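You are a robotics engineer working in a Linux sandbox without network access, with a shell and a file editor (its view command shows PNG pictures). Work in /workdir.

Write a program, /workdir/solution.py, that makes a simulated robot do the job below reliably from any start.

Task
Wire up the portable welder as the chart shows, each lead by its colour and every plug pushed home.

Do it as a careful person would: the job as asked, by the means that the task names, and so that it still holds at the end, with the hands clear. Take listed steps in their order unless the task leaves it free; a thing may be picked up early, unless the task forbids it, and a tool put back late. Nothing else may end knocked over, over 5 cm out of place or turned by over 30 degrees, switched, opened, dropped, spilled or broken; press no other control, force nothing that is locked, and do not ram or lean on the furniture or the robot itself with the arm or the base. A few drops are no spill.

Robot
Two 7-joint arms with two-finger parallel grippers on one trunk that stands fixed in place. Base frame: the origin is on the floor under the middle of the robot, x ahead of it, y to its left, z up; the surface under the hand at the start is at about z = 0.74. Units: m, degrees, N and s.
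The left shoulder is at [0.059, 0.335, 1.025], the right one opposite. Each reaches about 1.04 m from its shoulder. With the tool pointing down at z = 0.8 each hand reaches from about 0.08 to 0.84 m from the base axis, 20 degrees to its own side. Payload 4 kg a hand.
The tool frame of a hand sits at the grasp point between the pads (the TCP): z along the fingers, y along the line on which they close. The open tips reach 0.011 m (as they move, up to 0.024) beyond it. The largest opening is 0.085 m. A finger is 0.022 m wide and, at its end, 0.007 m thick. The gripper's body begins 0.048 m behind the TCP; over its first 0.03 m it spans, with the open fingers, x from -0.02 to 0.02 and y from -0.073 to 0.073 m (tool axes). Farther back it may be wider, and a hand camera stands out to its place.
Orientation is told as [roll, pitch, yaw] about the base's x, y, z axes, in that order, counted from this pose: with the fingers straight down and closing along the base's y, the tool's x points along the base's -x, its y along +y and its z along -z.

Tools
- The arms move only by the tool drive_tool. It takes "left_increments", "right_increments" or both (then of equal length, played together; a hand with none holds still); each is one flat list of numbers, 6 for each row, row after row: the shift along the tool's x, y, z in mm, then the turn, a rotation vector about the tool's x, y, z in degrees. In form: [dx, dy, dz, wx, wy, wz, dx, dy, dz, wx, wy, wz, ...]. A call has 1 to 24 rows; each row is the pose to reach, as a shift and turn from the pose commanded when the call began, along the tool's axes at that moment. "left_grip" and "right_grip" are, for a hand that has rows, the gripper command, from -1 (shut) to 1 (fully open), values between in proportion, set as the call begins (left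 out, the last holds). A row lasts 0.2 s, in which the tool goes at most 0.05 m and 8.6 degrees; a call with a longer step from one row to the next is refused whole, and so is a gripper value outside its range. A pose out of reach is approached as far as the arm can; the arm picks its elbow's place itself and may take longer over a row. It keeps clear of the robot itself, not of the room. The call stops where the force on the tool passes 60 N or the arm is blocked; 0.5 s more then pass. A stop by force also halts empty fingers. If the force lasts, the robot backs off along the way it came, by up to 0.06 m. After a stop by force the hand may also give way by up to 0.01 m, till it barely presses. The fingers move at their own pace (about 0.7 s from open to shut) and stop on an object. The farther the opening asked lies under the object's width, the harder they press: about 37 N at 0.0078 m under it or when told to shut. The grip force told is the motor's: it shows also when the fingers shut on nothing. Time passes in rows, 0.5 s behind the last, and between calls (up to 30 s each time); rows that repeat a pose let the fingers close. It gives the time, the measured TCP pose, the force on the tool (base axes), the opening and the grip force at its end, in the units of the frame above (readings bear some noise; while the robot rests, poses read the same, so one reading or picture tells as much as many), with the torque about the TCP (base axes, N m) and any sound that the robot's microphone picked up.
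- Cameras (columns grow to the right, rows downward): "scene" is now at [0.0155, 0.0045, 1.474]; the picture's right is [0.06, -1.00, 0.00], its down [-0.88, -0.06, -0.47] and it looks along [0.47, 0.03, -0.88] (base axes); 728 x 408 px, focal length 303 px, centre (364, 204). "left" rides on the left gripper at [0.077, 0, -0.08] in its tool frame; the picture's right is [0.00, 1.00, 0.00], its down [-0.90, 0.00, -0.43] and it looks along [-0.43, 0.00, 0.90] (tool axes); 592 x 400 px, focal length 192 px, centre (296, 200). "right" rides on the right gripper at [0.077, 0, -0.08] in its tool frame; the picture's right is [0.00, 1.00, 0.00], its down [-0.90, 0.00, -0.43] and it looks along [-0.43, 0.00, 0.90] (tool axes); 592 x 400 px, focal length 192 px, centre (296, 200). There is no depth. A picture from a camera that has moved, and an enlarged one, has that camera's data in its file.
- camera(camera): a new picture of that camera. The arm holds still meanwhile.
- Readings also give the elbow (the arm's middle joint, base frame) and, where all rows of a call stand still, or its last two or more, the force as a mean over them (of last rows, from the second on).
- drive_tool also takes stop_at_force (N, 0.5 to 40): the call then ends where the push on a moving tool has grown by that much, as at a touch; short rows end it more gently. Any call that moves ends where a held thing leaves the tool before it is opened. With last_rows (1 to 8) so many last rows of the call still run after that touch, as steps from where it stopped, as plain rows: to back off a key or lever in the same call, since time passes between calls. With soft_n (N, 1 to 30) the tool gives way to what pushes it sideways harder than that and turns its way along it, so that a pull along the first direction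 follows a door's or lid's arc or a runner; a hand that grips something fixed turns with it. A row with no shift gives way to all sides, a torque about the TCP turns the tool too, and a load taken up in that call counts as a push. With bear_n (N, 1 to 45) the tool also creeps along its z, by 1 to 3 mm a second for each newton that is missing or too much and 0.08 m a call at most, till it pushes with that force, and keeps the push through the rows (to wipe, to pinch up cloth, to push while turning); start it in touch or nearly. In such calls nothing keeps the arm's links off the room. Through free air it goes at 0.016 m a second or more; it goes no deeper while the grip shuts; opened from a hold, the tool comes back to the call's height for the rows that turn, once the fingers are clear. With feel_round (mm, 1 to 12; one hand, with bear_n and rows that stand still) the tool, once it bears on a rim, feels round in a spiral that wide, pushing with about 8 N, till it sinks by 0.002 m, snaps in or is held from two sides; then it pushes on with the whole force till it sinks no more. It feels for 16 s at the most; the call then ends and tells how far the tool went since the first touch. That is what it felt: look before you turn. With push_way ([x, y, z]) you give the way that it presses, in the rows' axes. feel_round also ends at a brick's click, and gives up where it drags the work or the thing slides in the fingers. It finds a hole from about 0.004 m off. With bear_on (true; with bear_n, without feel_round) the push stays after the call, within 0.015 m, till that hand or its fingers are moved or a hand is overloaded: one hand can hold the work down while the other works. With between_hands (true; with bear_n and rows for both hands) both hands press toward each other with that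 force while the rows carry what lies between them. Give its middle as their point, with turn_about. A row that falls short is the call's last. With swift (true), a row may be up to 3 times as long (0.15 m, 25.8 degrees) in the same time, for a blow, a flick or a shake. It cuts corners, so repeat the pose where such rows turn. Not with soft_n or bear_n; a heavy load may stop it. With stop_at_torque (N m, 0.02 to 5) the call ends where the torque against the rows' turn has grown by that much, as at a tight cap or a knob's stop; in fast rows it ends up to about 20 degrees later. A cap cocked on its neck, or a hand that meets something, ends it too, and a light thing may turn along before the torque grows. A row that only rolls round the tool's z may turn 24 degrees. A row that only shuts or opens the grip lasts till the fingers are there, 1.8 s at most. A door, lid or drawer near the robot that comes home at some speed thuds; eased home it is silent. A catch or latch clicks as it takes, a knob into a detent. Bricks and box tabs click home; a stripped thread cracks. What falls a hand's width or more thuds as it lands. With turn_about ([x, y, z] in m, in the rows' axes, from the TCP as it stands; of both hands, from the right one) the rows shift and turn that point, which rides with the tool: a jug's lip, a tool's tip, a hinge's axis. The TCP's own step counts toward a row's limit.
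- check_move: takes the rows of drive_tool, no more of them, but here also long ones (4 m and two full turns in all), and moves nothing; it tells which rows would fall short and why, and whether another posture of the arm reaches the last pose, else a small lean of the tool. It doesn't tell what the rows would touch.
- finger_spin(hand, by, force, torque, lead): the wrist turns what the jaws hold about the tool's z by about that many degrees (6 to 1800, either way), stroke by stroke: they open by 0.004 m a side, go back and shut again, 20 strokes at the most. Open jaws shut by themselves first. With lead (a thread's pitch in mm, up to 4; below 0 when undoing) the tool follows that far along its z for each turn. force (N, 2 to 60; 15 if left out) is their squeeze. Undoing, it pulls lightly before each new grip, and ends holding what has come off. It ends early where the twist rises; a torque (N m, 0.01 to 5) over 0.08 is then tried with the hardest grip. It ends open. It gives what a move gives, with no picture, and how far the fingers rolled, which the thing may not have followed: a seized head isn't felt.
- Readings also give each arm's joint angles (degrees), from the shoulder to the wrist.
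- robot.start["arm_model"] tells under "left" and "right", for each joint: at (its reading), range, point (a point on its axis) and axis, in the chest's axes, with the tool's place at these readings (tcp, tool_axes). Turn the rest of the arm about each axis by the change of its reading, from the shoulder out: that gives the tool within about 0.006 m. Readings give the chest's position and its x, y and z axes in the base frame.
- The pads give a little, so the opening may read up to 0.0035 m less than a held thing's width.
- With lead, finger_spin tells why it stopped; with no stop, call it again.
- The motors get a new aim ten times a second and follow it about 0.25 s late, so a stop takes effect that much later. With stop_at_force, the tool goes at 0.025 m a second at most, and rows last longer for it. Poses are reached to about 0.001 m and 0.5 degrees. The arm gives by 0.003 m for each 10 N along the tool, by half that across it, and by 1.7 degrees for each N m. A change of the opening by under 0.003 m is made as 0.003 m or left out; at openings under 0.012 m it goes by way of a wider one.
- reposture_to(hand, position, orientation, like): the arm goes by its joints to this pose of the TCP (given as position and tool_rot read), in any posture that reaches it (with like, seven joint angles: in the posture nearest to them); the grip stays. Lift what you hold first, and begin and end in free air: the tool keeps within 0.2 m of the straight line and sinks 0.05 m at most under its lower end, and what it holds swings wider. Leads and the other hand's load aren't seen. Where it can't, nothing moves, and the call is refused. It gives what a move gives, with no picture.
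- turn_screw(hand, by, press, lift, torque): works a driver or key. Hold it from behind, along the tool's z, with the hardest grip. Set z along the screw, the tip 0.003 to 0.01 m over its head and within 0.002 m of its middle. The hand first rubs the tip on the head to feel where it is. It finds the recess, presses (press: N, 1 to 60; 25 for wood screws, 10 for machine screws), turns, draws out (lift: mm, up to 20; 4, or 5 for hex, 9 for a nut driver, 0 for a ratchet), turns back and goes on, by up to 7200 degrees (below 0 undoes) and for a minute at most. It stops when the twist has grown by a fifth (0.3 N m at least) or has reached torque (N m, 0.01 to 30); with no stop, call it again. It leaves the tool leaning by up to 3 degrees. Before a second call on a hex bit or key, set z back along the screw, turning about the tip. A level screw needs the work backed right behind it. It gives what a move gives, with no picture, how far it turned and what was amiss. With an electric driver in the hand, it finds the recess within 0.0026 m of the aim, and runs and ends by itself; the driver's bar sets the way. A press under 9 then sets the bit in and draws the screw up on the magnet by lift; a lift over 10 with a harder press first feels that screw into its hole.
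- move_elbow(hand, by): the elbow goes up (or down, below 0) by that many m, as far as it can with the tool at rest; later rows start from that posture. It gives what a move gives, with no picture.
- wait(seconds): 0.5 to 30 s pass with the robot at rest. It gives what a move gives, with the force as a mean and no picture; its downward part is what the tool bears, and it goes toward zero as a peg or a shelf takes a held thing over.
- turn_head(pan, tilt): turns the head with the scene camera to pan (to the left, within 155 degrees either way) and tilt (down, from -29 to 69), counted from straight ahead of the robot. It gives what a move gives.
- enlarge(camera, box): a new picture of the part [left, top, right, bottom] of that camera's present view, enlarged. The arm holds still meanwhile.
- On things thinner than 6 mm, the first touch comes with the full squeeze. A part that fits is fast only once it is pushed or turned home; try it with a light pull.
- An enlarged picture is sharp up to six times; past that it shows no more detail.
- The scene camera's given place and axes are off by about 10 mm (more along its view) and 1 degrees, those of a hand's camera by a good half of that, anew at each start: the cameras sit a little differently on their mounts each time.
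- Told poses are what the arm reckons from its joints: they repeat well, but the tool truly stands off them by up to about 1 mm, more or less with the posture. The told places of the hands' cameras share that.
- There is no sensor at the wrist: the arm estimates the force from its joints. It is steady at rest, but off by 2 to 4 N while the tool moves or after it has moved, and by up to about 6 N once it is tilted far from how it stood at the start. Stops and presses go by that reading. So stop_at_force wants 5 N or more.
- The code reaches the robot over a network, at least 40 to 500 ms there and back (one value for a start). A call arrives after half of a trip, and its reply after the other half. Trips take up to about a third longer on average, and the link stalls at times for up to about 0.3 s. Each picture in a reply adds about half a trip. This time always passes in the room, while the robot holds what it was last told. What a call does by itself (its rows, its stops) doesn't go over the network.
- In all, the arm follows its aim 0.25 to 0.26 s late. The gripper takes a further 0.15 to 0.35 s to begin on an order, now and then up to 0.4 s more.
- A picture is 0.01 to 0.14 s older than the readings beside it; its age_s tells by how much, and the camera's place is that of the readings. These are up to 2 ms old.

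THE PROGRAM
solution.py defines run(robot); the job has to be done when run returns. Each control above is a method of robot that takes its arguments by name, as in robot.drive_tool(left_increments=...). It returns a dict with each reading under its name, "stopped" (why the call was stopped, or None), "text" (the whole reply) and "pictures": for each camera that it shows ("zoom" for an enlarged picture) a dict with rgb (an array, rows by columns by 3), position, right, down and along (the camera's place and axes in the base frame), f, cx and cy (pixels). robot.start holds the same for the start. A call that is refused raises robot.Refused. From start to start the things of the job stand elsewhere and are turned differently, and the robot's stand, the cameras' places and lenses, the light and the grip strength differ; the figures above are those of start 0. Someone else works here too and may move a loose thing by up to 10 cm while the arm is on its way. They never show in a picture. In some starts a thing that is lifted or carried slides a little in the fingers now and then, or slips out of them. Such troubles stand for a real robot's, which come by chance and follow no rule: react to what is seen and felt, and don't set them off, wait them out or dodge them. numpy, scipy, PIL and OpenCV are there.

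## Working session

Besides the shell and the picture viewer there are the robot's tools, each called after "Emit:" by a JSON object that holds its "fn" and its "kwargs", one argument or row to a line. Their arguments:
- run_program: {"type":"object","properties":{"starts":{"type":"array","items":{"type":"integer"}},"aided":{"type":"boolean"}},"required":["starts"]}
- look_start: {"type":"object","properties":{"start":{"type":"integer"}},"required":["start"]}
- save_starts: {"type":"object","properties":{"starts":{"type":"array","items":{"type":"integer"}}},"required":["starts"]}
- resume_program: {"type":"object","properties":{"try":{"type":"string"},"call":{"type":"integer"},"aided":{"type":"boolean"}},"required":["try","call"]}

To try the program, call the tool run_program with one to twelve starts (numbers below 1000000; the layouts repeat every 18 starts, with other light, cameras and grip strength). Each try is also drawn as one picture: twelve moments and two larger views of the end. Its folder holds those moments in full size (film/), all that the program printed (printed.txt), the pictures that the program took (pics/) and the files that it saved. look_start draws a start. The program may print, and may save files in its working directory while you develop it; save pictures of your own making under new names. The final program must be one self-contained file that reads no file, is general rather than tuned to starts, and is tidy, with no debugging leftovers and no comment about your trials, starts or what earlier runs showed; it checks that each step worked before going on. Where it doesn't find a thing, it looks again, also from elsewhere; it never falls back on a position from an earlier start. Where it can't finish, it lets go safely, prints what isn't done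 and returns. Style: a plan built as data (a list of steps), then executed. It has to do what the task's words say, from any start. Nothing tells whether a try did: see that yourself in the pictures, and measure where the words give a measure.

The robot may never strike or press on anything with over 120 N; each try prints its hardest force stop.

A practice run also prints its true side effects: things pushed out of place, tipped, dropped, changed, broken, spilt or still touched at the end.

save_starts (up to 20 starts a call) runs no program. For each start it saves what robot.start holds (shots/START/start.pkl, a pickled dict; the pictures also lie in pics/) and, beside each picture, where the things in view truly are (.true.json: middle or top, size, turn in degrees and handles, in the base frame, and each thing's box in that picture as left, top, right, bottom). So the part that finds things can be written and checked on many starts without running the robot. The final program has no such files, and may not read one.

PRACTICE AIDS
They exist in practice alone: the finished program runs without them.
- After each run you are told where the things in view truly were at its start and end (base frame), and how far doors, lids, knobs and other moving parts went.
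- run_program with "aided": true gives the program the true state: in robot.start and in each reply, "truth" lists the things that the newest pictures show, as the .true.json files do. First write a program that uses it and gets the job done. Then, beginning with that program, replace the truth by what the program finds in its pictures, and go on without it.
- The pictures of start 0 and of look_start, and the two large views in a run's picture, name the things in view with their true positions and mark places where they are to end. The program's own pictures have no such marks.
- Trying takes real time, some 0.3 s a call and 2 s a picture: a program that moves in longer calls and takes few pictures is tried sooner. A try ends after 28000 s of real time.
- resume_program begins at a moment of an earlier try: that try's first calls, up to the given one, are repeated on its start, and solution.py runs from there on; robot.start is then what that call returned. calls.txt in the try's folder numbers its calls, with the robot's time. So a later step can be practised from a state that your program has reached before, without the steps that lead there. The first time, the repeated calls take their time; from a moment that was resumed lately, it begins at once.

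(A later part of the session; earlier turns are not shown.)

```bash
cd /workdir/dev; cat p2.py p2b.py
```

```text
# ---------------------------------------------------------------- plugs

FRONT, RIM = 15, 10


@dataclass
class Plug:
    """The middle of a plug's body and the way that its pin points."""
    colour: str
    centre: np.ndarray
    way: np.ndarray

    def at(self, along):
        return self.centre + np.multiply.outer(along, self.way)

    def seen_from(self, pose):
        return Plug(self.colour, (self.centre - pose[0]) @ pose[1], self.way @ pose[1])

    def carried_to(self, pose):
        return Plug(self.colour, pose[0] + pose[1] @ self.centre, pose[1] @ self.way)


def across(way):
    """Two unit vectors at right angles to way and to each other; the first is level."""
    first = unit(np.cross(way, UP) + [0.0, 1e-9, 0.0])
    return first, np.cross(way, first)


def resemblance(view, colour, centres, ways):
    """For many poses, how well a plug's body and boot would explain the picture: up to 1."""
    sight = unit(centres - view.pose()[0])
    side = unit(np.cross(ways, sight))
    ahead, end_on = np.cross(sight, side), np.abs((ways * sight).sum(-1))[:, None]
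    half, cap = BODY_L / 2 * np.sqrt(1.0001 - end_on ** 2), BODY_R * end_on

    def mean(spots):
        """Each spot: so many half lengths, end caps and millimetres ahead, and so many millimetres aside."""
        halves, caps, more, aside = np.array(spots).T
        along = halves * half + caps * cap + 0.001 * more
        points = centres[:, None] + along[..., None] * ahead[:, None] + 0.001 * aside[:, None] * side[:, None]
        return view.coloured(points, colour).mean(1)

    body = mean([(s, 0.6 * s, -2 * s, t) for s in (-1, -0.4, 0.4, 1) for t in (-4.8, 0, 4.8)])
    boot = mean([(-1, -1, more, 0) for more in (-1, -4, -7)])
    beside = mean([(s, 0, 0, t) for s in (-0.9, 0, 0.9) for t in (-10, 10)])
    before = mean([(1, 1, 3, 0), (1, 0.7, 3, -5), (1, 0.7, 3, 5)])
    behind = mean([(-1, -0.5, -4, t) for t in (-6.5, 6.5)])
    return body * (0.7 + 0.3 * boot) - beside - 0.7 * before - 0.4 * behind


def agreement(views, colour, centres, ways):
    """The resemblance over several pictures; the best two count most, as others may be blocked."""
    scores = -np.sort(-np.clip([resemblance(view, colour, centres, ways) for view in views], 0, 1), axis=0)
    return scores[0] if len(views) == 1 else (scores[0] + scores[1]) / 2 + 0.25 * scores[2:3].sum(0)


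def search_pose(views, plug, reach, swing, settle):
    """The pose near that of plug which agrees best with the pictures, and its score.

    settle turns tried centres and ways into possible ones, and gives a bonus for each.
    """
    random, centres, ways = np.random.default_rng(0), plug.centre[None], plug.way[None]
    for shrink, count in ((1.0, 2000), (0.5, 800), (0.25, 600), (0.12, 400)):
        parents = random.integers(len(centres), size=count)
        centres, ways, bonus = settle(centres[parents] + random.normal(0, reach * shrink, (count, 3)),
                                      unit(ways[parents] + random.normal(0, min(swing, 0.6) * shrink if shrink < 1 else swing, (count, 3))))
        scores = agreement(views, plug.colour, centres, ways)
        best = np.argsort(-scores - bonus)[:20]
        centres, ways = centres[best], ways[best]
    return Plug(plug.colour, centres[0], ways[0]), scores[best[0]]


def above_table(table):
    """For search_pose: no plug is inside the table, and many lie flat on it."""
    def settle(centres, ways):
        flat = (np.arange(len(ways)) % 2 == 0) & (centres[:, 2] < table + 0.018)
        ways[flat] = unit(ways[flat] * [1, 1, 0])
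        lowest = table + BODY_L / 2 * np.abs(ways[:, 2]) + BODY_R * np.sqrt(1.0001 - ways[:, 2] ** 2)
        centres[:, 2] = np.where(flat, lowest, np.maximum(centres[:, 2], lowest))
        return centres, ways, 0.05 * flat
    return settle


def outline(view, centres, ways):
    """For many poses, points on the plug's outline and its outward normals in the picture.

    The first FRONT points lie on the arc at the body's front; the last RIM points, on the near edge of its back.
    """
    (eye, axes), centres, ways = view.pose(), centres[:, None], ways[:, None]
    side = unit(np.cross(ways, centres - eye))
    near, end, points, normals = np.cross(ways, side), BODY_L / 2 - BODY_ROUNDING, [], []

    def arc(along, degrees):
        middle, angles = centres + along * ways, rad(degrees)[:, None]
        up = near * np.sign(((middle - eye) * ways).sum(-1, keepdims=True))
        radial = np.cos(angles) * side + np.sin(angles) * up
        ring = middle + (BODY_R - BODY_ROUNDING) * radial
        out = unit(np.cross(np.cross(ways, radial), ring - eye))
        out *= np.sign((out * radial).sum(-1, keepdims=True))
        points.append(ring + BODY_ROUNDING * out)
        normals.append(out)

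    def flanks(along, radius, taper):
        lean = np.clip(radius[:, None] / np.abs(((centres - eye) * near).sum(-1, keepdims=True)), 0, 0.9)
        for sign in (-1, 1):
            out = sign * np.sqrt(1 - lean ** 2) * side + lean * near
            points.append(centres + along[:, None] * ways + radius[:, None] * out)
            normals.append(out - taper * ways)

    arc(end, np.linspace(20, 160, FRONT))
    arc(-end, -np.array([10, 20, 30, 40, 140, 150, 160, 170]))
    flanks(np.linspace(-0.012, 0.012, 10), np.full(10, BODY_R), 0.0)
    flanks(-BODY_L / 2 - BOOT_L * np.linspace(0.6, 0.95, 3), np.interp(np.linspace(0.6, 0.95, 3), (0, 1), BOOT_R), 0.15)
    arc(-end, np.linspace(25, 155, RIM))
    return np.concatenate(points, 1), unit(np.concatenate(normals, 1) @ axes[:, :2])


def edge_support(view, centres, ways, blur):
    """For many poses, the share of the outline that runs along edges in the picture."""
    points, normals = outline(view, centres, ways)
    along = view.sample(view.edges(blur), points) * (normals[..., 0] - 1j * normals[..., 1]) ** 2
    return np.minimum(along.real, 1).mean(1)


def edge_offsets(view, colour, pixels, normals, reach):
    """How far along each normal the plug's edge lies, in pixels, and whether there is one.

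    The front arc mirrors its surroundings, so it need not show the plug's colour.
    """
    steps = np.arange(-round(2 * reach) - 6, round(2 * reach) + 7) / 2
    lines = pixels[:, None] + steps[:, None] * normals[:, None]
    profile, like = view.read(lines), view.read(lines, view.likeness(colour))
    slope = np.linalg.norm(profile[:, 7:-5] - profile[:, 5:-7], axis=-1)
    outside = np.minimum(like[:, 12:], like[:, 9:-3])
    drop = np.clip(np.maximum(like[:, :-12], like[:, 3:-9]) - outside, 0, 1)
    drop[:FRONT] = np.maximum(drop, 0.6 * (1 - outside))[:FRONT]
    merit = slope * drop * np.exp(-0.5 * (steps[6:-6] / reach) ** 2)
    rows, best = np.arange(len(lines)), np.clip(merit.argmax(1), 1, slope.shape[1] - 2)
    low, middle, high = (slope[rows, best + k] for k in (-1, 0, 1))
    between_steps = np.clip(0.5 * (high - low) / np.maximum(2 * middle - low - high, 1e-3), -1, 1)
    return steps[6:-6][best] + between_steps / 2, (drop[rows, best] > 0.35) & (middle > 4) & view.inside(pixels)


def fit_plug(views, plug, spread, expected=None, reach=0.004):
    """Fit the plug's outline to the edges in the pictures. Gives it, and each picture's share of matched outline.

    spread, in the base frame, is how far the centre and the way may stray from the expected plug: two 3 x 3
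    matrices that turn a difference into standard deviations.
    """
    expected = expected or plug
    for reach in np.geomspace(reach, 0.0006, 7):
        swings = np.array(across(plug.way))
        rows = [np.c_[spread[0], np.zeros((3, 2))], np.c_[np.zeros((3, 3)), spread[1] @ np.cross(swings, plug.way).T]]
        misses, shares = [spread[0] @ (expected.centre - plug.centre), spread[1] @ (expected.way - plug.way)], []
        for view in views:
            points, normals = (part[0, :-RIM] for part in outline(view, plug.centre[None], plug.way[None]))
            pixels, size = view.project(points), view.pixel_size(plug.centre)
            offsets, found = edge_offsets(view, plug.colour, pixels, normals, max(reach / size, 1.5))
            moves = list(np.eye(3)) + [np.cross(swing, points - plug.centre) for swing in swings]
            slopes = np.stack([((view.project(points + 1e-5 * m) - pixels) * normals).sum(1) / 1e-5 for m in moves], 1)
            weight = found / (1 + (offsets / max(0.4 * reach / size, 0.8)) ** 2) / (1.0 + 0.0002 / size)
            rows.append(slopes * weight[:, None])
            misses.append(offsets * weight)
            shares.append(np.mean(found & (np.abs(offsets) < 0.8 + 0.0004 / size)))
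        step = np.linalg.lstsq(np.concatenate(rows), np.concatenate(misses), rcond=None)[0]
        plug = Plug(plug.colour, plug.centre + step[:3], turn(step[3:] @ swings) @ plug.way)
    return plug, np.array(shares)


def fit_held(view, pose, held):
    """The pose between the pads, in the tool frame, of a plug last known as held; and how well it fits."""
    random, slant = np.random.default_rng(0), np.arctan2(-held.way[0], held.way[2])
    sight = unit((held.centre - (view.pose()[0] - pose[0]) @ pose[1]) * [1, 0, 1])
    basis, best = np.array([np.cross(sight, [0, 1, 0]), [0, 1, 0], sight]), np.zeros((1, 4))
    for shrink, blur, count in ((1, 5, 4000), (0.3, 5, 2000), (0.12, 2.5, 2000), (0.05, 1.5, 1000), (0.02, 1.5, 1000)):
        tried = best[random.integers(len(best), size=count)] + random.normal(size=(count, 4)) * shrink * [0.005, 0.0006, 0.004, 0.4]
        centres = pose[0] + (held.centre + tried[:, :3] @ basis) @ pose[1].T
        ways = np.outer(-np.sin(slant + tried[:, 3]), pose[1][:, 0]) + np.outer(np.cos(slant + tried[:, 3]), pose[1][:, 2])
        support = edge_support(view, centres, ways, blur) + 0.5 * resemblance(view, held.colour, centres, ways)
        order = np.argsort(0.01 * np.log1p((tried / [0.003, 0.001, 0.001, 0.15]) ** 2).sum(1) - support)[:40]
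        best = tried[order]
    plug = Plug(held.colour, centres[order[0]], ways[order[0]])
    spread = (np.diag([1 / 0.004, 1 / 0.002, 1 / 0.0005]) @ basis @ pose[1].T, np.diag([10, 100, 10]) @ pose[1].T)
    plug, _ = fit_plug([view], plug, spread, reach=0.0006)
    return plug.seen_from(pose), support[order[0]]


def in_line(view, a, b):
    return np.linalg.norm(view.project(a.centre) - view.project(b.centre)) * view.pixel_size(a.centre) < 0.009


def find_plugs(views, colour, table, known=()):
    """The plugs of that colour, other than the known ones, that two pictures or more show; the clearest first."""
    heights, spots = table + BODY_R + np.arange(0, 0.14, 0.003), []
    for view in views:
        for pixel, width in zip(*view.blobs(colour)):
            line = view.at_height(pixel, heights[:, None])
            if 0.0033 < width * view.pixel_size(line[0]) < 0.012:
                cross = 0.003 * np.vstack([np.eye(3), -np.eye(3)])
                votes = sum(v.coloured(line[:, None] + cross, colour).mean(1) for v in views if v is not view)
                best = np.argmax(votes - 2 * (heights - table))
                if votes[best] > 0.6 and all(np.linalg.norm(line[best] - spot) > 0.005 for _, spot in spots):
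                    spots.append((votes[best], line[best]))
    rough = [search_pose(views, Plug(colour, spot, UP), 0.006, 9.0, above_table(table))
             for _, spot in sorted(spots, key=lambda s: -s[0])[:16]]
    found, tried = list(known), [plug.centre for plug in known]
    for plug, score in sorted(rough, key=lambda r: -r[1]):
        if score > 0.55 and all(np.linalg.norm(plug.centre - centre) > 0.015 for centre in tried):
            tried.append(plug.centre)
            near = [view for view in views if resemblance(view, colour, plug.centre[None], plug.way[None])[0] > 0.2
                    and not any(in_line(view, plug, other) for other in found)]
            plug, shares = fit_plug(near, plug, spread=(np.eye(3) / 0.002, np.eye(3) / 0.1))
            if np.sort(shares)[-2:].sum() > 1.0:
                found.append(plug)
    return found[len(known):]


# ---------------------------------------------------------------- the bench

def nearest_point(rays):
    """The point nearest to the rays (place, way), and its greatest distance from one of them."""
    flats = [np.eye(3) - np.outer(way, way) for _, way in rays]
    point = np.linalg.lstsq(sum(flats), sum(flat @ place for flat, (place, _) in zip(flats, rays)), rcond=None)[0]
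    return point, max(np.linalg.norm(flat @ (point - place)) for flat, (place, _) in zip(flats, rays))


def device_sockets(views, row, table):
    """Sockets off the welder that two cameras or more see: a list of (place, [(view, pixel)])."""
    middle = np.r_[row.mean(0)[:2], table + SOCKET_HEIGHT["stylus"]]
    seen = [(view, view.project(place)) for view in views for place in find_sockets(view, middle, 0.16, 0.45, 20)]
    seen = [(view, pixel) for view, pixel in seen
            if np.linalg.norm(view.at_height(pixel, row[0, 2]) - row, axis=1).min() > 0.01]
    groups = []
    for (a, at_a), (b, at_b) in combinations(seen, 2):
        place, miss = nearest_point([a.ray(at_a), b.ray(at_b)])
        if a.camera != b.camera and miss < 0.004 and abs(place[2] - middle[2]) < 0.02:
            group = [(view, pixel) for view, pixel in seen
                     if np.linalg.norm(view.project(place) - pixel) * view.pixel_size(place) < 0.005]
            groups.append((nearest_point([view.ray(pixel) for view, pixel in group])[0], group))
    kept = []
    for place, group in sorted(groups, key=lambda g: -len(g[1])):
        if all(np.linalg.norm(place - other) > 0.04 for other, _ in kept):
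            kept.append((place, group))
    return kept


def name_devices(found, table):
    """Which socket is whose: told by its height, and the earth block from the stylus stand by its copper plate."""
    def copper(place, group):
        shares = []
        for view, _ in group:
            plate = view.project(plane_grid(np.r_[place[:2], table + 0.012] + [0.02, 0, 0], 0.05, 0.035, 0.004))
            hue, saturation, _ = cv2.split(cv2.cvtColor(view.read(plate), cv2.COLOR_RGB2HSV))
            shares.append(np.mean((np.abs(hue - 20) < 14) & (saturation > 0.45)))
        return np.mean(shares)

    names = list(PIN_L)
    cost = np.array([[abs(place[2] - table - SOCKET_HEIGHT[name]) / 0.006 + ((copper(place, group) > 0.2) != (name == "earth"))
                      for place, group in found] for name in names]).reshape(len(names), -1)
    return {names[i]: found[k] for i, k in zip(*linear_sum_assignment(np.minimum(cost, 1.0))) if cost[i, k] < 1}


def device_yaw(views, device, socket, near):
    """The way, near the given one, in which the edges of the device's top run back from its front."""
    front, back, half, height = BLOCKS[device][0]
    yaws, scores = near + rad(np.arange(-45, 46, 2)), []
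    for yaw in yaws:
        ahead, aside = level(yaw), level(yaw + np.pi / 2)
        top = socket + UP * (height - SOCKET_HEIGHT[device])
        edges = [(top + s * half * aside + np.outer(np.linspace(front, back, 14), ahead), aside) for s in (-1, 1)]
        edges += [(top + x * ahead + np.outer(np.linspace(-half, half, 14), aside), ahead) for x in (front, back)]
        score = 0.0
        for view in views:
            for line, normal in edges:
                pixels = view.project(line + np.multiply.outer([-0.004, -0.002, 0, 0.002, 0.004], normal)[:, None])
                shade = np.log(view.read(pixels) + 25)
                steps = np.clip(shade[2:] - shade[:-2], -0.25, 0.25) * view.inside(pixels[2])[:, None]
                score += np.linalg.norm(steps.mean(1), axis=-1).max()
        scores.append(score)
    return yaws[np.argmax(scores)]


def read_chart(view):
    """The chart as {colour: (number of the welder's socket from the left, device)}, or None."""
    hue, saturation, value = cv2.split(cv2.cvtColor(cv2.blur(view.rgb, (3, 3)).astype(np.float32), cv2.COLOR_RGB2HSV))
    paper = cv2.blur(((saturation < 0.3) & (value > 0.62 * np.percentile(value, 95))).astype(np.float32), (41, 41))
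    ends = {}
    for colour in HUE:
        mask = cv2.morphologyEx((view.likeness(colour) > 0.5).astype(np.uint8), cv2.MORPH_CLOSE, np.ones((3, 3)))
        pixels, widths = view.blobs(colour)
        pixels = [p for p in pixels if paper[int(p[1]), int(p[0])] > 0.3][:6]
        ends[colour] = [(a, b) for a, b in permutations(pixels, 2) if b[1] - a[1] > 25]
    best = (0.08, None)
    for choice in product(*ends.values()):
        dots = np.array(choice)
        orders = np.argsort(dots[..., 0], axis=0)
        rows = [dots[orders[:, k], k] for k in (0, 1)]
        uneven = max(np.abs(r - np.linspace(r[0], r[3], 4)).max() / (np.linalg.norm(r[3] - r[0]) + 1e-6) for r in rows)
        if uneven < best[0]:
            ranks = np.argsort(orders, axis=0)
            best = (uneven, {colour: (int(top), CHART_DEVICES[bottom]) for colour, (top, bottom) in zip(ends, ranks)})
    return best[1]


class Bench:
    """What is known of the table and of the things on it. A socket is named (device, number from the left)."""

    def __init__(self, table, sockets, yaws):
        self.table, self.sockets, self.yaws = table, sockets, yaws
        self.filled, self.loose = {}, []

    def middle(self, device):
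        return np.mean([place for (name, _), place in self.sockets.items() if name == device], axis=0)

    def seated(self, socket, colour):
        return Plug(colour, self.sockets[socket] + UP * BODY_L / 2, -UP)

    def room(self, points, but=None):
        """How far the points are from the devices, the chart and the plugs other than but."""
        room = np.full(points.shape[:-1], np.inf)
        for device, blocks in BLOCKS.items():
            local = (points - np.r_[self.middle(device)[:2], self.table]) @ turn(UP * self.yaws[device])
            for front, back, half, height in blocks:
                out = np.abs(local - [(front + back) / 2, 0, 0]) - [(back - front) / 2, half, height]
                room = np.minimum(room, np.linalg.norm(np.maximum(out, 0), axis=-1) + np.minimum(out.max(-1), 0))
        for plug in [self.seated(*item) for item in self.filled.items()] + [p for p in self.loose if p is not but]:
            along = np.clip((points - plug.centre) @ plug.way, -0.016, 0.016)
            room = np.minimum(room, np.linalg.norm(points - plug.at(along), axis=-1) - BODY_R)
        return room
```

```bash
cd /workdir/dev; cat p3.py p4.py
```

```text
# ---------------------------------------------------------------- the robot

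class Arm:
    """One arm's readings and moves. A pose is a pair: the TCP's position and the tool's axes."""

    def __init__(self, rig, name):
        self.rig, self.name, self.side = rig, name, SIDE[name]
        start = rig.robot.start
        self.chain = Chain(start["arm_model"][name], np.array(start["chest position"]))
        self.shoulder = self.chain.points[1]
        view, (position, axes) = View(start["pictures"][name], name, rig.mounts), self.pose
        self.seat = axes.T @ (view.told_place - position), axes.T @ view.told_axes

    def reading(self, name):
        return np.array(self.rig.state[f"{self.name}_{name}"])

    @property
    def pose(self):
        return self.reading("position"), Rot.from_euler("xyz", self.reading("tool_rot"), degrees=True).as_matrix() @ TOOL_DOWN

    @property
    def joints(self):
        return rad(self.reading("joint angles"))

    @property
    def holds_plug(self):
        return 0.0105 < self.reading("gripper_width") < 0.016

    def pose_in(self, view):
        """The tool's pose at the moment of a picture of its own camera."""
        axes = view.told_axes @ self.seat[1].T
        return view.told_place - axes @ self.seat[0], axes

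    def rows(self, base, poses):
        rows = [np.r_[1000 * base[1].T @ (p - base[0]), Rot.from_matrix(base[1].T @ axes).as_rotvec(degrees=True)]
                for p, axes in poses]
        return {f"{self.name}_increments": np.ravel(rows).tolist()}

    def move(self, *waypoints, opening=None, step=0.04, swing=8.0, rest=2, **options):
        """Go through the waypoints in straight lines. Gives why the robot stopped, or None."""
        poses = [self.pose]
        for waypoint in waypoints:
            poses += between(poses[-1], waypoint, step, swing)
        poses += poses[-1:] * rest
        if opening is not None:
            options[f"{self.name}_grip"] = float(np.clip(2 * opening / 0.085 - 1, -1, 1))
        for first in range(1, len(poses), 24):
            stopped = self.rig.call("drive_tool", **self.rows(poses[first - 1], poses[first:first + 24]), **options)
            if stopped:
                return stopped
        return None

    def shift(self, by, **options):
        position, axes = self.pose
        return self.move((position + by, axes), **options)

    def go(self, *waypoints, **options):
        """A move through free air, which has to arrive."""
        stopped = self.move(*waypoints, **options)
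        if stopped or not self.is_at(waypoints[-1]):
            raise Trouble(f"the {self.name} hand did not get where it was sent: {stopped or 'it fell short'}")

    def is_at(self, pose, within=0.006):
        position, axes = self.pose
        return np.linalg.norm(position - pose[0]) < within and Rot.from_matrix(axes.T @ pose[1]).magnitude() < rad(3)

    def can_go(self, *waypoints):
        poses = [self.pose]
        for waypoint in waypoints:
            poses += between(poses[-1], waypoint, 1.0, 60.0)
        try:
            return "fall short" not in self.rig.robot.check_move(**self.rows(poses[0], poses[1:]))["text"]
        except self.rig.robot.Refused:
            return False

    def reposture(self, pose, like):
        """Go to the pose by the joints, in the posture nearest to like. Tells whether it got there."""
        orientation = Rot.from_matrix(pose[1] @ TOOL_DOWN).as_euler("xyz", degrees=True)
        try:
            self.rig.call("reposture_to", hand=self.name, position=pose[0].tolist(), orientation=orientation.tolist(),
                          like=np.degrees(like).tolist())
        except self.rig.robot.Refused:
            return False
        return self.is_at(pose)


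class Rig:
    """The robot as a whole: its newest readings, its arms and its cameras."""

    def __init__(self, robot):
        self.robot, self.state, self.heard = robot, robot.start, ""
        self.mounts = {camera: np.zeros(6) for camera in ("scene",) + HANDS}
        self.scene = robot.start["pictures"]["scene"]
        self.arms = {name: Arm(self, name) for name in HANDS}

    def call(self, tool, **arguments):
        self.state = getattr(self.robot, tool)(**arguments)
        self.heard += " " + str(self.state.get("heard", ""))
        return self.state["stopped"]

    def turn_head(self, pan, tilt):
        self.call("turn_head", pan=pan, tilt=tilt)
        self.scene = self.robot.camera(camera="scene")["pictures"]["scene"]

    def look(self, camera, point, focal):
        """A new picture round the point, enlarged to about that focal length in pixels."""
        whole = View(self.scene if camera == "scene" else self.robot.start["pictures"][camera], camera, self.mounts)
        if camera != "scene":
            (position, axes), seat = self.arms[camera].pose, self.arms[camera].seat
            whole.told_place, whole.told_axes = position + axes @ seat[0], axes @ seat[1]
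        size = np.array(whole.rgb.shape[1::-1], float)
        half = size / 2 / np.clip(focal / whole.f, 1.05, 6.0)
        middle = np.clip(whole.project(np.asarray(point)), half, size - half)
        box = np.round(np.r_[middle - half, middle + half]).astype(int).tolist()
        return View(self.robot.enlarge(camera=camera, box=box)["pictures"]["zoom"], camera, self.mounts)


# ---------------------------------------------------------------- planning

def hand_balls(opening):
    """Balls that cover the hand in its tool frame: their middles and radii. The first 12 are the fingers."""
    w = opening / 2
    fours = [(0.007, w + 0.0035, 0.020, 0.004), (0.005, w + 0.0065, 0.009, 0.007), (0.005, w + 0.008, -0.004, 0.008),
             (0.008, w + 0.018, -0.022, 0.012), (0.005, w + 0.028, -0.043, 0.015), (0.004, 0.048, -0.066, 0.016)]
    balls = [(a * x, b * y, z, r) for x, y, z, r in fours for a in (-1, 1) for b in (-1, 1)]
    balls += [(x, b * y, z, r) for b in (-1, 1)
              for x, y, z, r in ((-0.04, 0.012, -0.102, 0.016), (-0.04, 0.012, -0.125, 0.016), (0.055, 0.025, -0.16, 0.025))]
    balls += [(0.075, 0, -0.095, 0.024), (0, 0, -0.09, 0.04)] + [(0, 0, z, 0.047) for z in (-0.13, -0.18, -0.23, -0.28)]
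    return np.array(balls)[:, :3], np.array(balls)[:, 3]


def hand_room(bench, poses, opening, but=None):
    """The least gap, over the poses, between the hand and the things on the bench."""
    middles, radii = hand_balls(opening)
    points = np.array([position + middles @ axes.T for position, axes in poses])
    return min((bench.room(points, but) - radii).min(), (points[:, 12:, 2] - radii[12:]).min() - bench.table)


def backed_off(pose, by):
    return pose[0] - by * pose[1][:, 2], pose[1]


def raised(pose, by):
    return pose[0] + by * UP, pose[1]


@dataclass
class Grasp:
    """How the open hand stands round a plug before it shuts."""
    plug: Plug
    style: tuple
    pose: tuple
    opening: float
    cost: float


def make_grasp(bench, plug, style, views=()):
    """The grasp of that style, or None if it has no room.

    A style is the angle from the fingers to the pin, the roll round the plug's axis and the opening.
    """
    slant, roll, opening = rad(style[0]), rad(style[1]), style[2]
    first, second = across(plug.way)
    inward = np.cos(roll) * second + np.sin(roll) * first
    x, z = np.cos(slant) * inward - np.sin(slant) * plug.way, np.sin(slant) * inward + np.cos(slant) * plug.way
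    axes = np.stack([x, np.cross(z, x), z], 1)
    tips = np.array([(a * PAD_HALF, b * (opening / 2 + 0.007), PAD_END) for a in (-1, 1) for b in (-1, 1)]) @ axes.T
    if z[2] > -0.25:
        return None
    position = plug.at(0.007 - tips[0] @ plug.way) + inward * (0.010 - tips[2] @ inward)
    sunk = bench.table + 0.0008 - (position + tips)[:, 2].min()
    lift = max(sunk, 0) / max(-inward[2], 0.05)
    pose = (position - inward * lift, axes)
    room = hand_room(bench, [backed_off(pose, by) for by in (0, 0.015, 0.03, 0.06)], opening, plug)
    if lift > 0.007 or room < 0.002:
        return None
    cost = (abs(style[0] - 78) / 25 + abs(style[1]) / 30 + (0.03 - opening) * 60 + max(lift - 0.004, 0) * 500
            + max(0.01 - room, 0) * 150 + 3 * cord_under_fingers(views, plug, pose, opening, bench.table))
    return Grasp(plug, style, pose, opening, cost)


def cord_under_fingers(views, plug, pose, opening, table):
    """From 0 to 1, how sure it is that a cord lies where the fingers come down and close."""
    if not views:
        return 0.0
    spots = np.array([(x, b * y, PAD_END) for x in np.linspace(-PAD_HALF, PAD_HALF, 9) for b in (-1, 1)
                      for y in np.arange(0.009, opening / 2 + 0.008, 0.0015)]) @ pose[1].T + pose[0]
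    spots = spots[spots[:, 2] < table + 0.012]
    spots[:, 2] = table + 0.003
    seen = [np.sort([view.coloured(spots, colour) for view in views], axis=0)[max(len(views) - 2, 0)]
            for colour in HUE if colour != plug.colour]
    return min(np.sum(seen) / 5, 1.0)


def grasps_for(bench, plug, views):
    styles = product((78, 70, 60, 50), (0, 8, -8, 16, -16, 30, -30, 50, -50, 75, -75), (0.03, 0.022))
    grasps = (make_grasp(bench, plug, style, views) for style in styles)
    return sorted((g for g in grasps if g), key=lambda g: g.cost)


def upright(way):
    """The least turn that points way straight down."""
    return unit(np.cross(way, -UP)) * np.arccos(np.clip(-way[2], -1, 1))


def holding(held, centre, axes):
    """The tool's pose with these axes that has the held plug's middle at centre."""
    return centre - axes @ held.centre, axes


def carry_poses(bench, start, held, socket, pin, style):
    """The way from start to a lookout beside the socket, and on from there until the plug is home.

    A style is the azimuth in which the fingers point at the end, the whole turns added and the extra height.
    """
    heading, turns, extra = style
    pitch, place = upright(start[1] @ held.way), bench.sockets[socket]
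    fingers = turn(pitch) @ start[1][:, 2]
    yaw = (heading - np.arctan2(fingers[1], fingers[0]) + np.pi) % (2 * np.pi) - np.pi
    yaw -= turns * 2 * np.pi * np.sign(yaw)
    begin, over = held.carried_to(start).centre, place + UP * (BODY_L / 2 + pin + 0.025)
    lookout = over - 0.06 * level(heading) + 0.065 * np.sign(begin[1] - place[1]) * level(heading + np.pi / 2)
    lookout[2] = max(lookout[2], bench.table + 0.10) + extra / 2
    poses = [holding(held, begin + t * (lookout - begin) + UP * extra * np.sin(np.pi * t),
                     turn(UP * yaw * t) @ turn(pitch * t) @ start[1]) for t in np.linspace(0, 1, 16)[1:]]
    closing = (over - 0.05 * level(heading), over, place + UP * BODY_L / 2)
    return poses + [holding(held, centre, poses[-1][1]) for centre in closing]


def carry_options(bench, start, held, socket, pin, turns=(0, 1)):
    """The ways to the socket on which the hand and the plug meet nothing: a list of (cost, style, poses)."""
    options = []
    for offset, whole in product((0, 12, -12, 24, -24, 38, -38, 55, -55), turns):
        for extra in (0.0, 0.04, 0.09):
            style = (bench.yaws[socket[0]] + rad(offset), whole, extra)
            poses = carry_poses(bench, start, held, socket, pin, style)
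            tips = np.array([held.carried_to(pose).at(BODY_L / 2 + pin) for pose in poses[:-1]])
            passing = min(hand_room(bench, poses[2:-1], 0.014), bench.room(tips).min())
            if passing > 0.012:
                room = hand_room(bench, [backed_off(poses[-1], by) for by in (0, 0.02, 0.05)], 0.024)
                if room > 0.001:
                    cost = abs(offset) / 60 + 1.5 * whole + 8 * extra + max(0.004 - room, 0) * 200
                    options.append((cost, style, poses))
                break
    return options


def strain(arm, bench, postures, routes):
    """Follow routes of equal length, each from its own posture. Gives a cost for each, infinite where one fails."""
    positions, axes = (np.array([[pose[k] for pose in route] for route in routes]) for k in (0, 1))
    q, cost, other = postures, np.zeros(len(routes)), arm.shoulder[:2] * [1, -1]
    for step in range(positions.shape[1]):
        last, (q, miss, joints) = q, arm.chain.solve(q, positions[:, step], axes[:, step], rounds=4)
        limbs = np.concatenate([np.linspace(joints[:, a], joints[:, b], 4, axis=1) for a, b in ((2, 3), (3, 5), (5, 6))], 1)
        gaps = [np.linalg.norm(limbs[..., :2], axis=-1) - 0.08, bench.room(limbs) - 0.06, limbs[..., 2] - bench.table - 0.06,
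                np.linalg.norm(limbs[..., :2] - other, axis=-1) - 0.12]
        gap, margin = np.min(gaps, axis=(0, 2)), arm.chain.margin(q)
        here = (np.maximum(18 - margin, 0) / 8 + np.maximum(0.05 - gap, 0) * 30
                + np.maximum(np.degrees(np.abs(q - last)).max(1) - 45, 0) / 20 + np.maximum(1.15 - joints[:, 3, 2], 0) * 5)
        cost = np.maximum(cost, np.where((miss > 0.003) | (margin < 3) | (gap < 0), np.inf, here))
    return cost


def entry_pose(arm, bench, grasp):
    """High over the plug, or as near to that as the arm easily reaches: there it may change its posture."""
    position, axes = backed_off(grasp.pose, 0.06)
    position = np.array([min(position[0], bench.middle("welder")[0] - 0.05), position[1], bench.table + 0.32])
    away = (position - arm.shoulder) * [1, 1, 0]
    position -= unit(away) * max(np.linalg.norm(away) - 0.56, 0)
    return position, turn(upright(axes[:, 2])) @ axes


def postures_at(arm, pose):
    """A few elbow-up postures in which the arm reaches the pose."""
    bearing = arm.side * np.degrees(np.arctan2(*(pose[0] - arm.shoulder)[1::-1]))
    seeds = rad([[-bearing - swivel / 2, 25, swivel, 90, 0, 70, roll]
                 for swivel in (-110, -75, -40, 0, 40, 75, 110) for roll in (-120, 0, 120)])
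    q, miss, _ = arm.chain.solve(seeds, *pose)
    kept = []
    for posture in q[(miss < 0.001) & (arm.chain.margin(q) > 5)]:
        if all(np.abs(posture - other).max() > rad(15) for other in kept):
            kept.append(posture)
    return kept


@dataclass
class Route:
    """One arm's whole way with one plug, from the entry pose on."""
    cost: float
    arm: object
    posture: np.ndarray
    grasp: Grasp
    entry: tuple
    poses: list


def routes_for(arms, bench, grasp, socket, pin):
    lifted = raised(grasp.pose, LIFT)
    options = carry_options(bench, lifted, grasp.plug.seen_from(grasp.pose), socket, pin)
    routes = []
    for arm in arms:
        entry = entry_pose(arm, bench, grasp)
        picking = between(entry, backed_off(grasp.pose, 0.06), 0.15, 90) + [grasp.pose, lifted]
        tried = [Route(grasp.cost + cost, arm, posture, grasp, entry, picking + poses)
                 for posture in postures_at(arm, entry) for cost, _, poses in options]
        if tried:
            for route, cost in zip(tried, strain(arm, bench, np.array([r.posture for r in tried]), [r.poses for r in tried])):
                route.cost += cost
            routes += [route for route in tried if np.isfinite(route.cost)]
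    return routes
```

```bash
cd /workdir/dev; cat p5.py dbg.py
```

```text
# ---------------------------------------------------------------- the job

class Job:
    """The steps of the plan. Each raises Trouble if it can't confirm its result."""

    def __init__(self, robot):
        self.rig = Rig(robot)
        self.arms = list(self.rig.arms.values())
        self.bench, self.chart, self.views = None, None, []

    # -- getting ready

    def park(self, arm):
        """Put the open hand aside, where its camera looks along the row of devices."""
        pose = (np.array([0.36, 0.50 * arm.side, 1.08]), tool_axes(90 * arm.side, -10))
        if not (arm.is_at(pose) or arm.reposture(pose, PARKED)):
            arm.move((np.array([0.38, 0.15 * arm.side, 1.10]), turn(upright(arm.pose[1][:, 2])) @ arm.pose[1]))
            if not arm.reposture(pose, PARKED):
                arm.go(pose)
        if arm.reading("gripper_width") < 0.08:
            arm.move(opening=0.085)

    def clear_the_view(self):
        for arm in self.arms:
            position, axes = arm.pose
            arm.move((np.array([0.38, arm.side * max(0.3, arm.side * position[1]), 1.10]), axes))
        for arm in self.arms:
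            self.park(arm)
        self.rig.turn_head(pan=0, tilt=57)

    def find_welder(self):
        for x, y in product((0.48, 0.68, 0.3), (0, 0.25, -0.25)):
            guess = np.array([x, y, ROUGH_TABLE + SOCKET_HEIGHT["welder"]])
            row = socket_row(find_sockets(self.rig.look("scene", guess, 900), guess, 0.2, 0.3))
            if row is not None:
                return row
        raise Trouble("the welder's sockets are not to be seen")

    def measure_bench(self):
        """Look at the sockets with all cameras, and fit the cameras' mounts and the sockets' places together."""
        row = self.find_welder()
        middle = row.mean(0)
        views = [self.rig.look("scene", middle + [0, y, -0.03], 900) for y in (0.15, -0.15)]
        for arm in self.arms:
            views.append(self.rig.look(arm.name, middle + [0, 0.1 * arm.side, -0.03], 450))
            for offset, azimuth, tilt in CALIBRATION_POSES:
                pose = (middle + offset, tool_axes(azimuth * arm.side, tilt))
                if arm.can_go(pose):
                    arm.go(pose)
                    views.append(self.rig.look(arm.name, middle, 260))
            arm.move((middle + [-0.13, 0.1 * arm.side, 0.25], tool_axes(0)))
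            self.park(arm)
        rows = [(view, socket_row(find_sockets(view, middle, 0.06, 0.10))) for view in views]
        sightings = [(view, i, view.project(seen[i])) for view, seen in rows if seen is not None for i in range(4)]
        if any(sum(view.camera == hand for view, _, _ in sightings) < 12 for hand in HANDS):
            raise Trouble("a hand's camera did not see the welder's sockets")
        row, _ = adjust(self.rig.mounts, row, sightings)
        table = row[:, 2].mean() - SOCKET_HEIGHT["welder"]
        devices = name_devices(device_sockets(views, row, table), table)
        if len(devices) < len(PIN_L):
            raise Trouble(f"no socket found on the {', '.join(set(PIN_L) - set(devices))}")
        sightings += [(view, 4 + k, pixel) for k, (_, group) in enumerate(devices.values()) for view, pixel in group]
        places, misses = adjust(self.rig.mounts, np.r_[row, [place for place, _ in devices.values()]], sightings)
        if np.median(misses) > 0.0015:
            raise Trouble("the pictures of the sockets do not agree")
        sockets = dict(zip([("welder", i) for i in range(4)] + [(device, 0) for device in devices], places))
        yaws = {"welder": np.arctan2(*(places[0] - places[3])[1::-1]) - np.pi / 2}
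        yaws.update({device: device_yaw(views, device, sockets[device, 0], yaws["welder"]) for device in devices})
        self.bench = Bench(np.median([p[2] - SOCKET_HEIGHT[name] for (name, _), p in sockets.items()]), sockets, yaws)
        note("bench", table=self.bench.table, miss=1000 * np.median(misses), sockets=places[[0, 3, 4, 5, 6, 7], :2].ravel())

    def read_chart(self):
        behind = self.bench.middle("welder") + 0.27 * level(self.bench.yaws["welder"]) + 0.09 * UP
        for aside, focal in ((0, 800), (0, 600), (0.12, 800), (-0.12, 800)):
            self.chart = read_chart(self.rig.look("scene", behind + [0, aside, 0], focal))
            if self.chart:
                note("chart", chart=self.chart)
                return
        raise Trouble("the chart can't be read")

    def survey(self):
        """Look over the bench from the head and from both parked hands, and note the loose plugs."""
        for arm in self.arms:
            self.park(arm)
        middle = self.bench.middle("welder") + [-0.08, 0, -0.05]
        self.views = [self.rig.look("scene", middle, 640)]
        self.views += [self.rig.look(arm.name, middle + [0, 0.1 * arm.side, 0], 420) for arm in self.arms]
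        self.bench.loose = []
        for colour in HUE:
            seated = [self.bench.seated(socket, colour) for socket, owner in self.bench.filled.items() if owner == colour]
            if len(seated) < 2:
                plugs = find_plugs(self.views, colour, self.bench.table, seated)
                self.bench.loose += plugs[:2 - len(seated)]

    # -- one lead

    def connect(self, device):
        """Put both plugs of the device's lead into their sockets."""
        colour, number = next((colour, number) for colour, (number, end) in self.chart.items() if end == device)
        while True:
            sockets = [socket for socket in (("welder", number), (device, 0)) if socket not in self.bench.filled]
            if not sockets:
                return
            self.survey()
            self.plug_one(colour, sockets, PIN_L[device])

    def plug_one(self, colour, sockets, pin):
        route, socket = self.choose_route(colour, sockets, pin)
        arm = route.arm
        try:
            grasp = self.reach_plug(arm, route.grasp)
            held = self.take(arm, grasp)
            try:
                held = self.carry(arm, held, socket, pin)
                self.push_home(arm, held, socket, pin)
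            except Trouble:
                self.put_back(arm, grasp)
                raise
            self.let_go(arm, socket, colour)
        finally:
            self.withdraw(arm)

    def choose_route(self, colour, sockets, pin):
        """Pick a plug, a socket and an arm, and bring that arm to the start of a route that it can follow."""
        plugs = [plug for plug in self.bench.loose if plug.colour == colour]
        note("plugs " + colour, **{f"p{i}": np.r_[p.centre, p.way] for i, p in enumerate(plugs)})
        if not plugs:
            raise Trouble(f"no loose {colour} plug is to be seen")
        choices = []
        for plug in plugs:
            for grasp, socket in product(grasps_for(self.bench, plug, self.views)[:2], sockets):
                distance = np.linalg.norm(self.bench.sockets[socket] - plug.centre)
                choices += [(route.cost + 8 * distance, route, socket) for route in routes_for(self.arms, self.bench, grasp, socket, pin)]
        tried = []
        for _, route, socket in sorted(choices, key=lambda choice: choice[0]):
            arm = route.arm
            if len(tried) == 6:
                break
            if sum(arm is a and np.abs(route.posture - q).max() < rad(10) for a, q in tried) < 2:
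                tried.append((arm, route.posture))
                for other in self.arms:
                    if other is not arm:
                        self.park(other)
                ok = arm.reposture(route.entry, route.posture)
                good = ok and arm.can_go(*route.poses)
                note("route", arm=arm.name, socket=socket, style=route.grasp.style, cost=route.cost, q=np.degrees(route.posture), ok=ok, good=good)
                if good:
                    return route, socket
        raise Trouble(f"no way found to take a {colour} plug to its socket")

    def reach_plug(self, arm, grasp):
        """Hover over the plug and look at it closely. Gives the grasp, set by that look."""
        arm.go(backed_off(grasp.pose, 0.06), opening=grasp.opening)
        close = self.rig.look(arm.name, grasp.plug.centre, 700)
        plug, shares = fit_plug([close] + self.views, grasp.plug, spread=(np.eye(3) / 0.003, np.eye(3) / 0.15))
        ahead, reverse = resemblance(close, plug.colour, np.tile(plug.centre, (2, 1)), np.array([plug.way, -plug.way]))
        note("close", moved=1000 * (plug.centre - grasp.plug.centre), way=plug.way, shares=shares, ahead=ahead, reverse=reverse, show=(close, plug))
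        if shares[0] < 0.5 or ahead < max(0.5, reverse):
            raise Trouble(f"the {plug.colour} plug is not where it was seen")
        self.bench.loose = [plug if other is grasp.plug else other for other in self.bench.loose]
        grasps = grasps_for(self.bench, plug, [close] + self.views)
        if not grasps:
            raise Trouble(f"the fingers have no room round the {plug.colour} plug")
        return min(grasps, key=lambda g: g.cost - 0.3 * (g.style == grasp.style))

    def take(self, arm, grasp):
        """Grip the plug and lift it. Gives its pose in the tool frame."""
        arm.go(backed_off(grasp.pose, 0.03), opening=grasp.opening)
        if arm.move(grasp.pose, step=0.004, stop_at_force=8):
            note("touch", short=1000 * (arm.pose[0] - grasp.pose[0]))
            if not arm.is_at(grasp.pose, 0.003):
                raise Trouble("the fingers met something on their way down")
            arm.shift(0.001 * UP)
        held = grasp.plug.seen_from(arm.pose)
        arm.move(opening=0.0)
        note("grip", style=grasp.style, width=1000 * arm.reading("gripper_width"), force=arm.reading("grasp_force"))
        if not arm.holds_plug:
            arm.move(opening=grasp.opening)
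            raise Trouble(f"the fingers did not shut cleanly on the {held.colour} plug")
        self.bench.loose = [plug for plug in self.bench.loose if plug.colour != held.colour]
        note("expect", at=1000 * held.centre, slant=np.degrees(np.arctan2(-held.way[0], held.way[2])))
        return Plug(held.colour, held.centre * [1, 0, 1], unit(held.way * [1, 0, 1]))

    def look_in_hand(self, arm, held):
        """Where the plug now sits between the pads."""
        if not arm.holds_plug:
            raise Trouble(f"the {held.colour} plug has left the fingers")
        view = self.rig.look(arm.name, held.carried_to(arm.pose).centre, 900)
        pose = arm.pose_in(view)
        new, support = fit_held(view, pose, held)
        note("held", at=1000 * new.centre, by=1000 * (new.centre - held.centre), slant=np.degrees(np.arctan2(-new.way[0], new.way[2])), wy=new.way[1], support=support, show=(view, new.carried_to(pose)))
        if support < 0.7:
            raise Trouble(f"the {held.colour} plug can't be made out in the fingers")
        return new

    def carry(self, arm, held, socket, pin):
        """Lift the plug, turn it pin down beside the socket, and find the socket from there."""
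        arm.go(raised(arm.pose, LIFT), step=0.02)
        held = self.look_in_hand(arm, held)
        options = carry_options(self.bench, arm.pose, held, socket, pin)
        costs = [] if not options else strain(arm, self.bench, np.tile(arm.joints, (len(options), 1)), [o[2] for o in options])
        for _, style, poses in sorted(((min(a, 9) + b, style, poses) for a, (b, style, poses) in zip(costs, options)), key=lambda o: o[0]):
            if arm.can_go(*poses):
                break
        else:
            raise Trouble(f"the arm can't bring the {held.colour} plug to its socket")
        arm.go(*poses[:-3], step=0.025)
        note("carried", heading=np.degrees(style[0]), turns=style[1], extra=style[2], q=np.degrees(arm.joints), F=arm.reading("ft_force"))
        place = self.bench.sockets[socket]
        view = self.rig.look(arm.name, place, 900)
        found = ring_centre(view, place)
        note("socket", off=None if found is None else 1000 * (found - place), show=(view, None))
        if found is not None:
            self.bench.sockets[socket] = found
        return self.look_in_hand(arm, held)

    def over_socket(self, arm, held, socket, height):
        """The pose in which the plug stands upright with its body that high over the socket."""
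        axes = turn(upright(arm.pose[1] @ held.way)) @ arm.pose[1]
        return holding(held, self.bench.sockets[socket] + UP * (BODY_L / 2 + height), axes)

    def push_home(self, arm, held, socket, pin):
        position, axes = self.over_socket(arm, held, socket, pin + 0.02)
        arm.go((position - 0.05 * unit(axes[:, 2] * [1, 1, 0]), axes), (position, axes), step=0.015)
        for _ in range(2):
            for _ in range(3):
                arm.go(self.over_socket(arm, held, socket, pin + 0.004), step=0.006)
                held = self.look_in_hand(arm, held)
                tip = held.carried_to(arm.pose).at(BODY_L / 2 + pin)
                if np.linalg.norm((tip - self.bench.sockets[socket])[:2]) < 0.001:
                    break
            self.rig.heard, free = "", arm.reading("ft_force")
            stopped = arm.move(self.over_socket(arm, held, socket, -0.012), step=0.0018, stop_at_force=24)
            gap = held.carried_to(arm.pose).at(BODY_L / 2)[2] - self.bench.sockets[socket][2]
            push = arm.reading("ft_force") - free
            note("push", heard=self.rig.heard.strip(), gap=1000 * gap, F=push, stopped=stopped)
            if "snap" in self.rig.heard:
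                arm.shift(UP * max(push[2] - 3, 0) * 0.00013)
                return
            arm.shift(UP * (pin + 0.01 - gap), step=0.004)
            held = self.look_in_hand(arm, held)
        raise Trouble(f"the {held.colour} plug does not go home")

    def let_go(self, arm, socket, colour):
        arm.move(opening=0.024)
        arm.go(backed_off(arm.pose, 0.04), step=0.015)
        seated = self.bench.seated(socket, colour)
        view = self.rig.look(arm.name, seated.centre, 900)
        plug, shares = fit_plug([view], seated, spread=(np.diag([1 / 0.0002, 1 / 0.0002, 1 / 0.01]), np.eye(3) / 0.01))
        note("seated", off=1000 * (plug.centre - seated.centre), share=shares[0], show=(view, plug))
        self.bench.filled[socket] = colour

    def put_back(self, arm, grasp):
        """Lay a plug that is still in the fingers down where it was taken."""
        if arm.holds_plug:
            arm.shift(0.06 * UP)
            arm.move(raised(grasp.pose, LIFT), step=0.025)
            arm.move(raised(grasp.pose, 0.03))
            arm.move(raised(grasp.pose, 0.001), step=0.004, stop_at_force=8)
        arm.move(opening=0.03)

    def withdraw(self, arm):
        """Take the empty hand back and up, out from among the cords."""
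        position, axes = backed_off(arm.pose, 0.02)
        high = np.r_[position[:2], max(position[2], self.bench.table + 0.30)]
        arm.move((position, axes), (high, turn(upright(axes[:, 2]) / 2) @ axes), step=0.025)


PLAN = [
    ("clear_the_view",),
    ("measure_bench",),
    ("read_chart",),
    ("connect", "lens"),
    ("connect", "stylus"),
    ("connect", "battery"),
    ("connect", "earth"),
    ("survey",),
]


def run(robot):
    job = Job(robot)
    for name, *arguments in PLAN:
        for _ in range(2):
            try:
                getattr(job, name)(*arguments)
                break
            except Trouble as trouble:
                print(f"{name} {' '.join(arguments)}: {trouble}")
    print("filled", len(job.bench.filled))


import pickle as _pk, sys as _sys, traceback as _tb
_V=[];_SH=[];_LOG=open('log.txt','w');_RIG=[]
_look=Rig.look
def _look2(self,camera,point,focal):
    got={}
    class _R:
        def __getattr__(_,k): return getattr(rb,k)
        def enlarge(_,**k): got['r']=rb.enlarge(**k); return got['r']
    rb=self.robot; self.robot=_R()
    try: v=_look(self,camera,point,focal)
    finally: self.robot=rb
    v.number=len(_V)
    _V.append(dict(rgb=v.rgb,cam=camera,f=v.f,cx=v.centre[0]+.5,cy=v.centre[1]+.5,position=v.told_place,right=v.told_axes[:,0],down=v.told_axes[:,1],along=v.told_axes[:,2],point=np.array(point),by=_sys._getframe(1).f_code.co_name,t=self.state['time_s'],mounts={k:m.copy() for k,m in self.mounts.items()},state={k:x for k,x in self.state.items() if k not in('pictures','arm_model','text')},seat={k:a.seat for k,a in self.arms.items()},bench=_bench(),truth=got['r'].get('truth')))
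    return v
Rig.look=_look2
_JOB=[]
_ji=Job.__init__
def _ji2(self,robot): _ji(self,robot); _JOB.append(self)
Job.__init__=_ji2
def _bench():
    b=_JOB[-1].bench if _JOB else None
    return b and dict(table=b.table,sockets=dict(b.sockets),yaws=dict(b.yaws),filled=dict(b.filled),loose=[(p.colour,p.centre,p.way) for p in b.loose])
def _f(x):
    if isinstance(x,np.ndarray) and x.ndim: return '['+' '.join(_f(y) for y in x)+']'
    if isinstance(x,(float,np.floating,np.ndarray)): return ('%.3f' if abs(x)<1 else '%.1f' if abs(x)<30 else '%.0f')%x
    return str(x)
def note(tag,show=None,**k):
    if show:
        v,p=show; _V[v.number].setdefault('show',[]).append((tag,p and (p.colour,p.centre,p.way))); tag+=f' #{v.number}'
    _LOG.write(f"{_JOB[-1].rig.state['time_s']:.0f} {tag} "+' '.join(f'{a}={_f(b)}' for a,b in k.items())+'\n'); _LOG.flush()
_print=print
def print(*a): _print(*a); note('PRINT '+' '.join(map(str,a)))
_run=run
def run(robot):
    try: _run(robot)
    except Exception: _LOG.write(_tb.format_exc()); raise
    finally: _pk.dump(_V,open('views.pkl','wb')); _LOG.flush()
```

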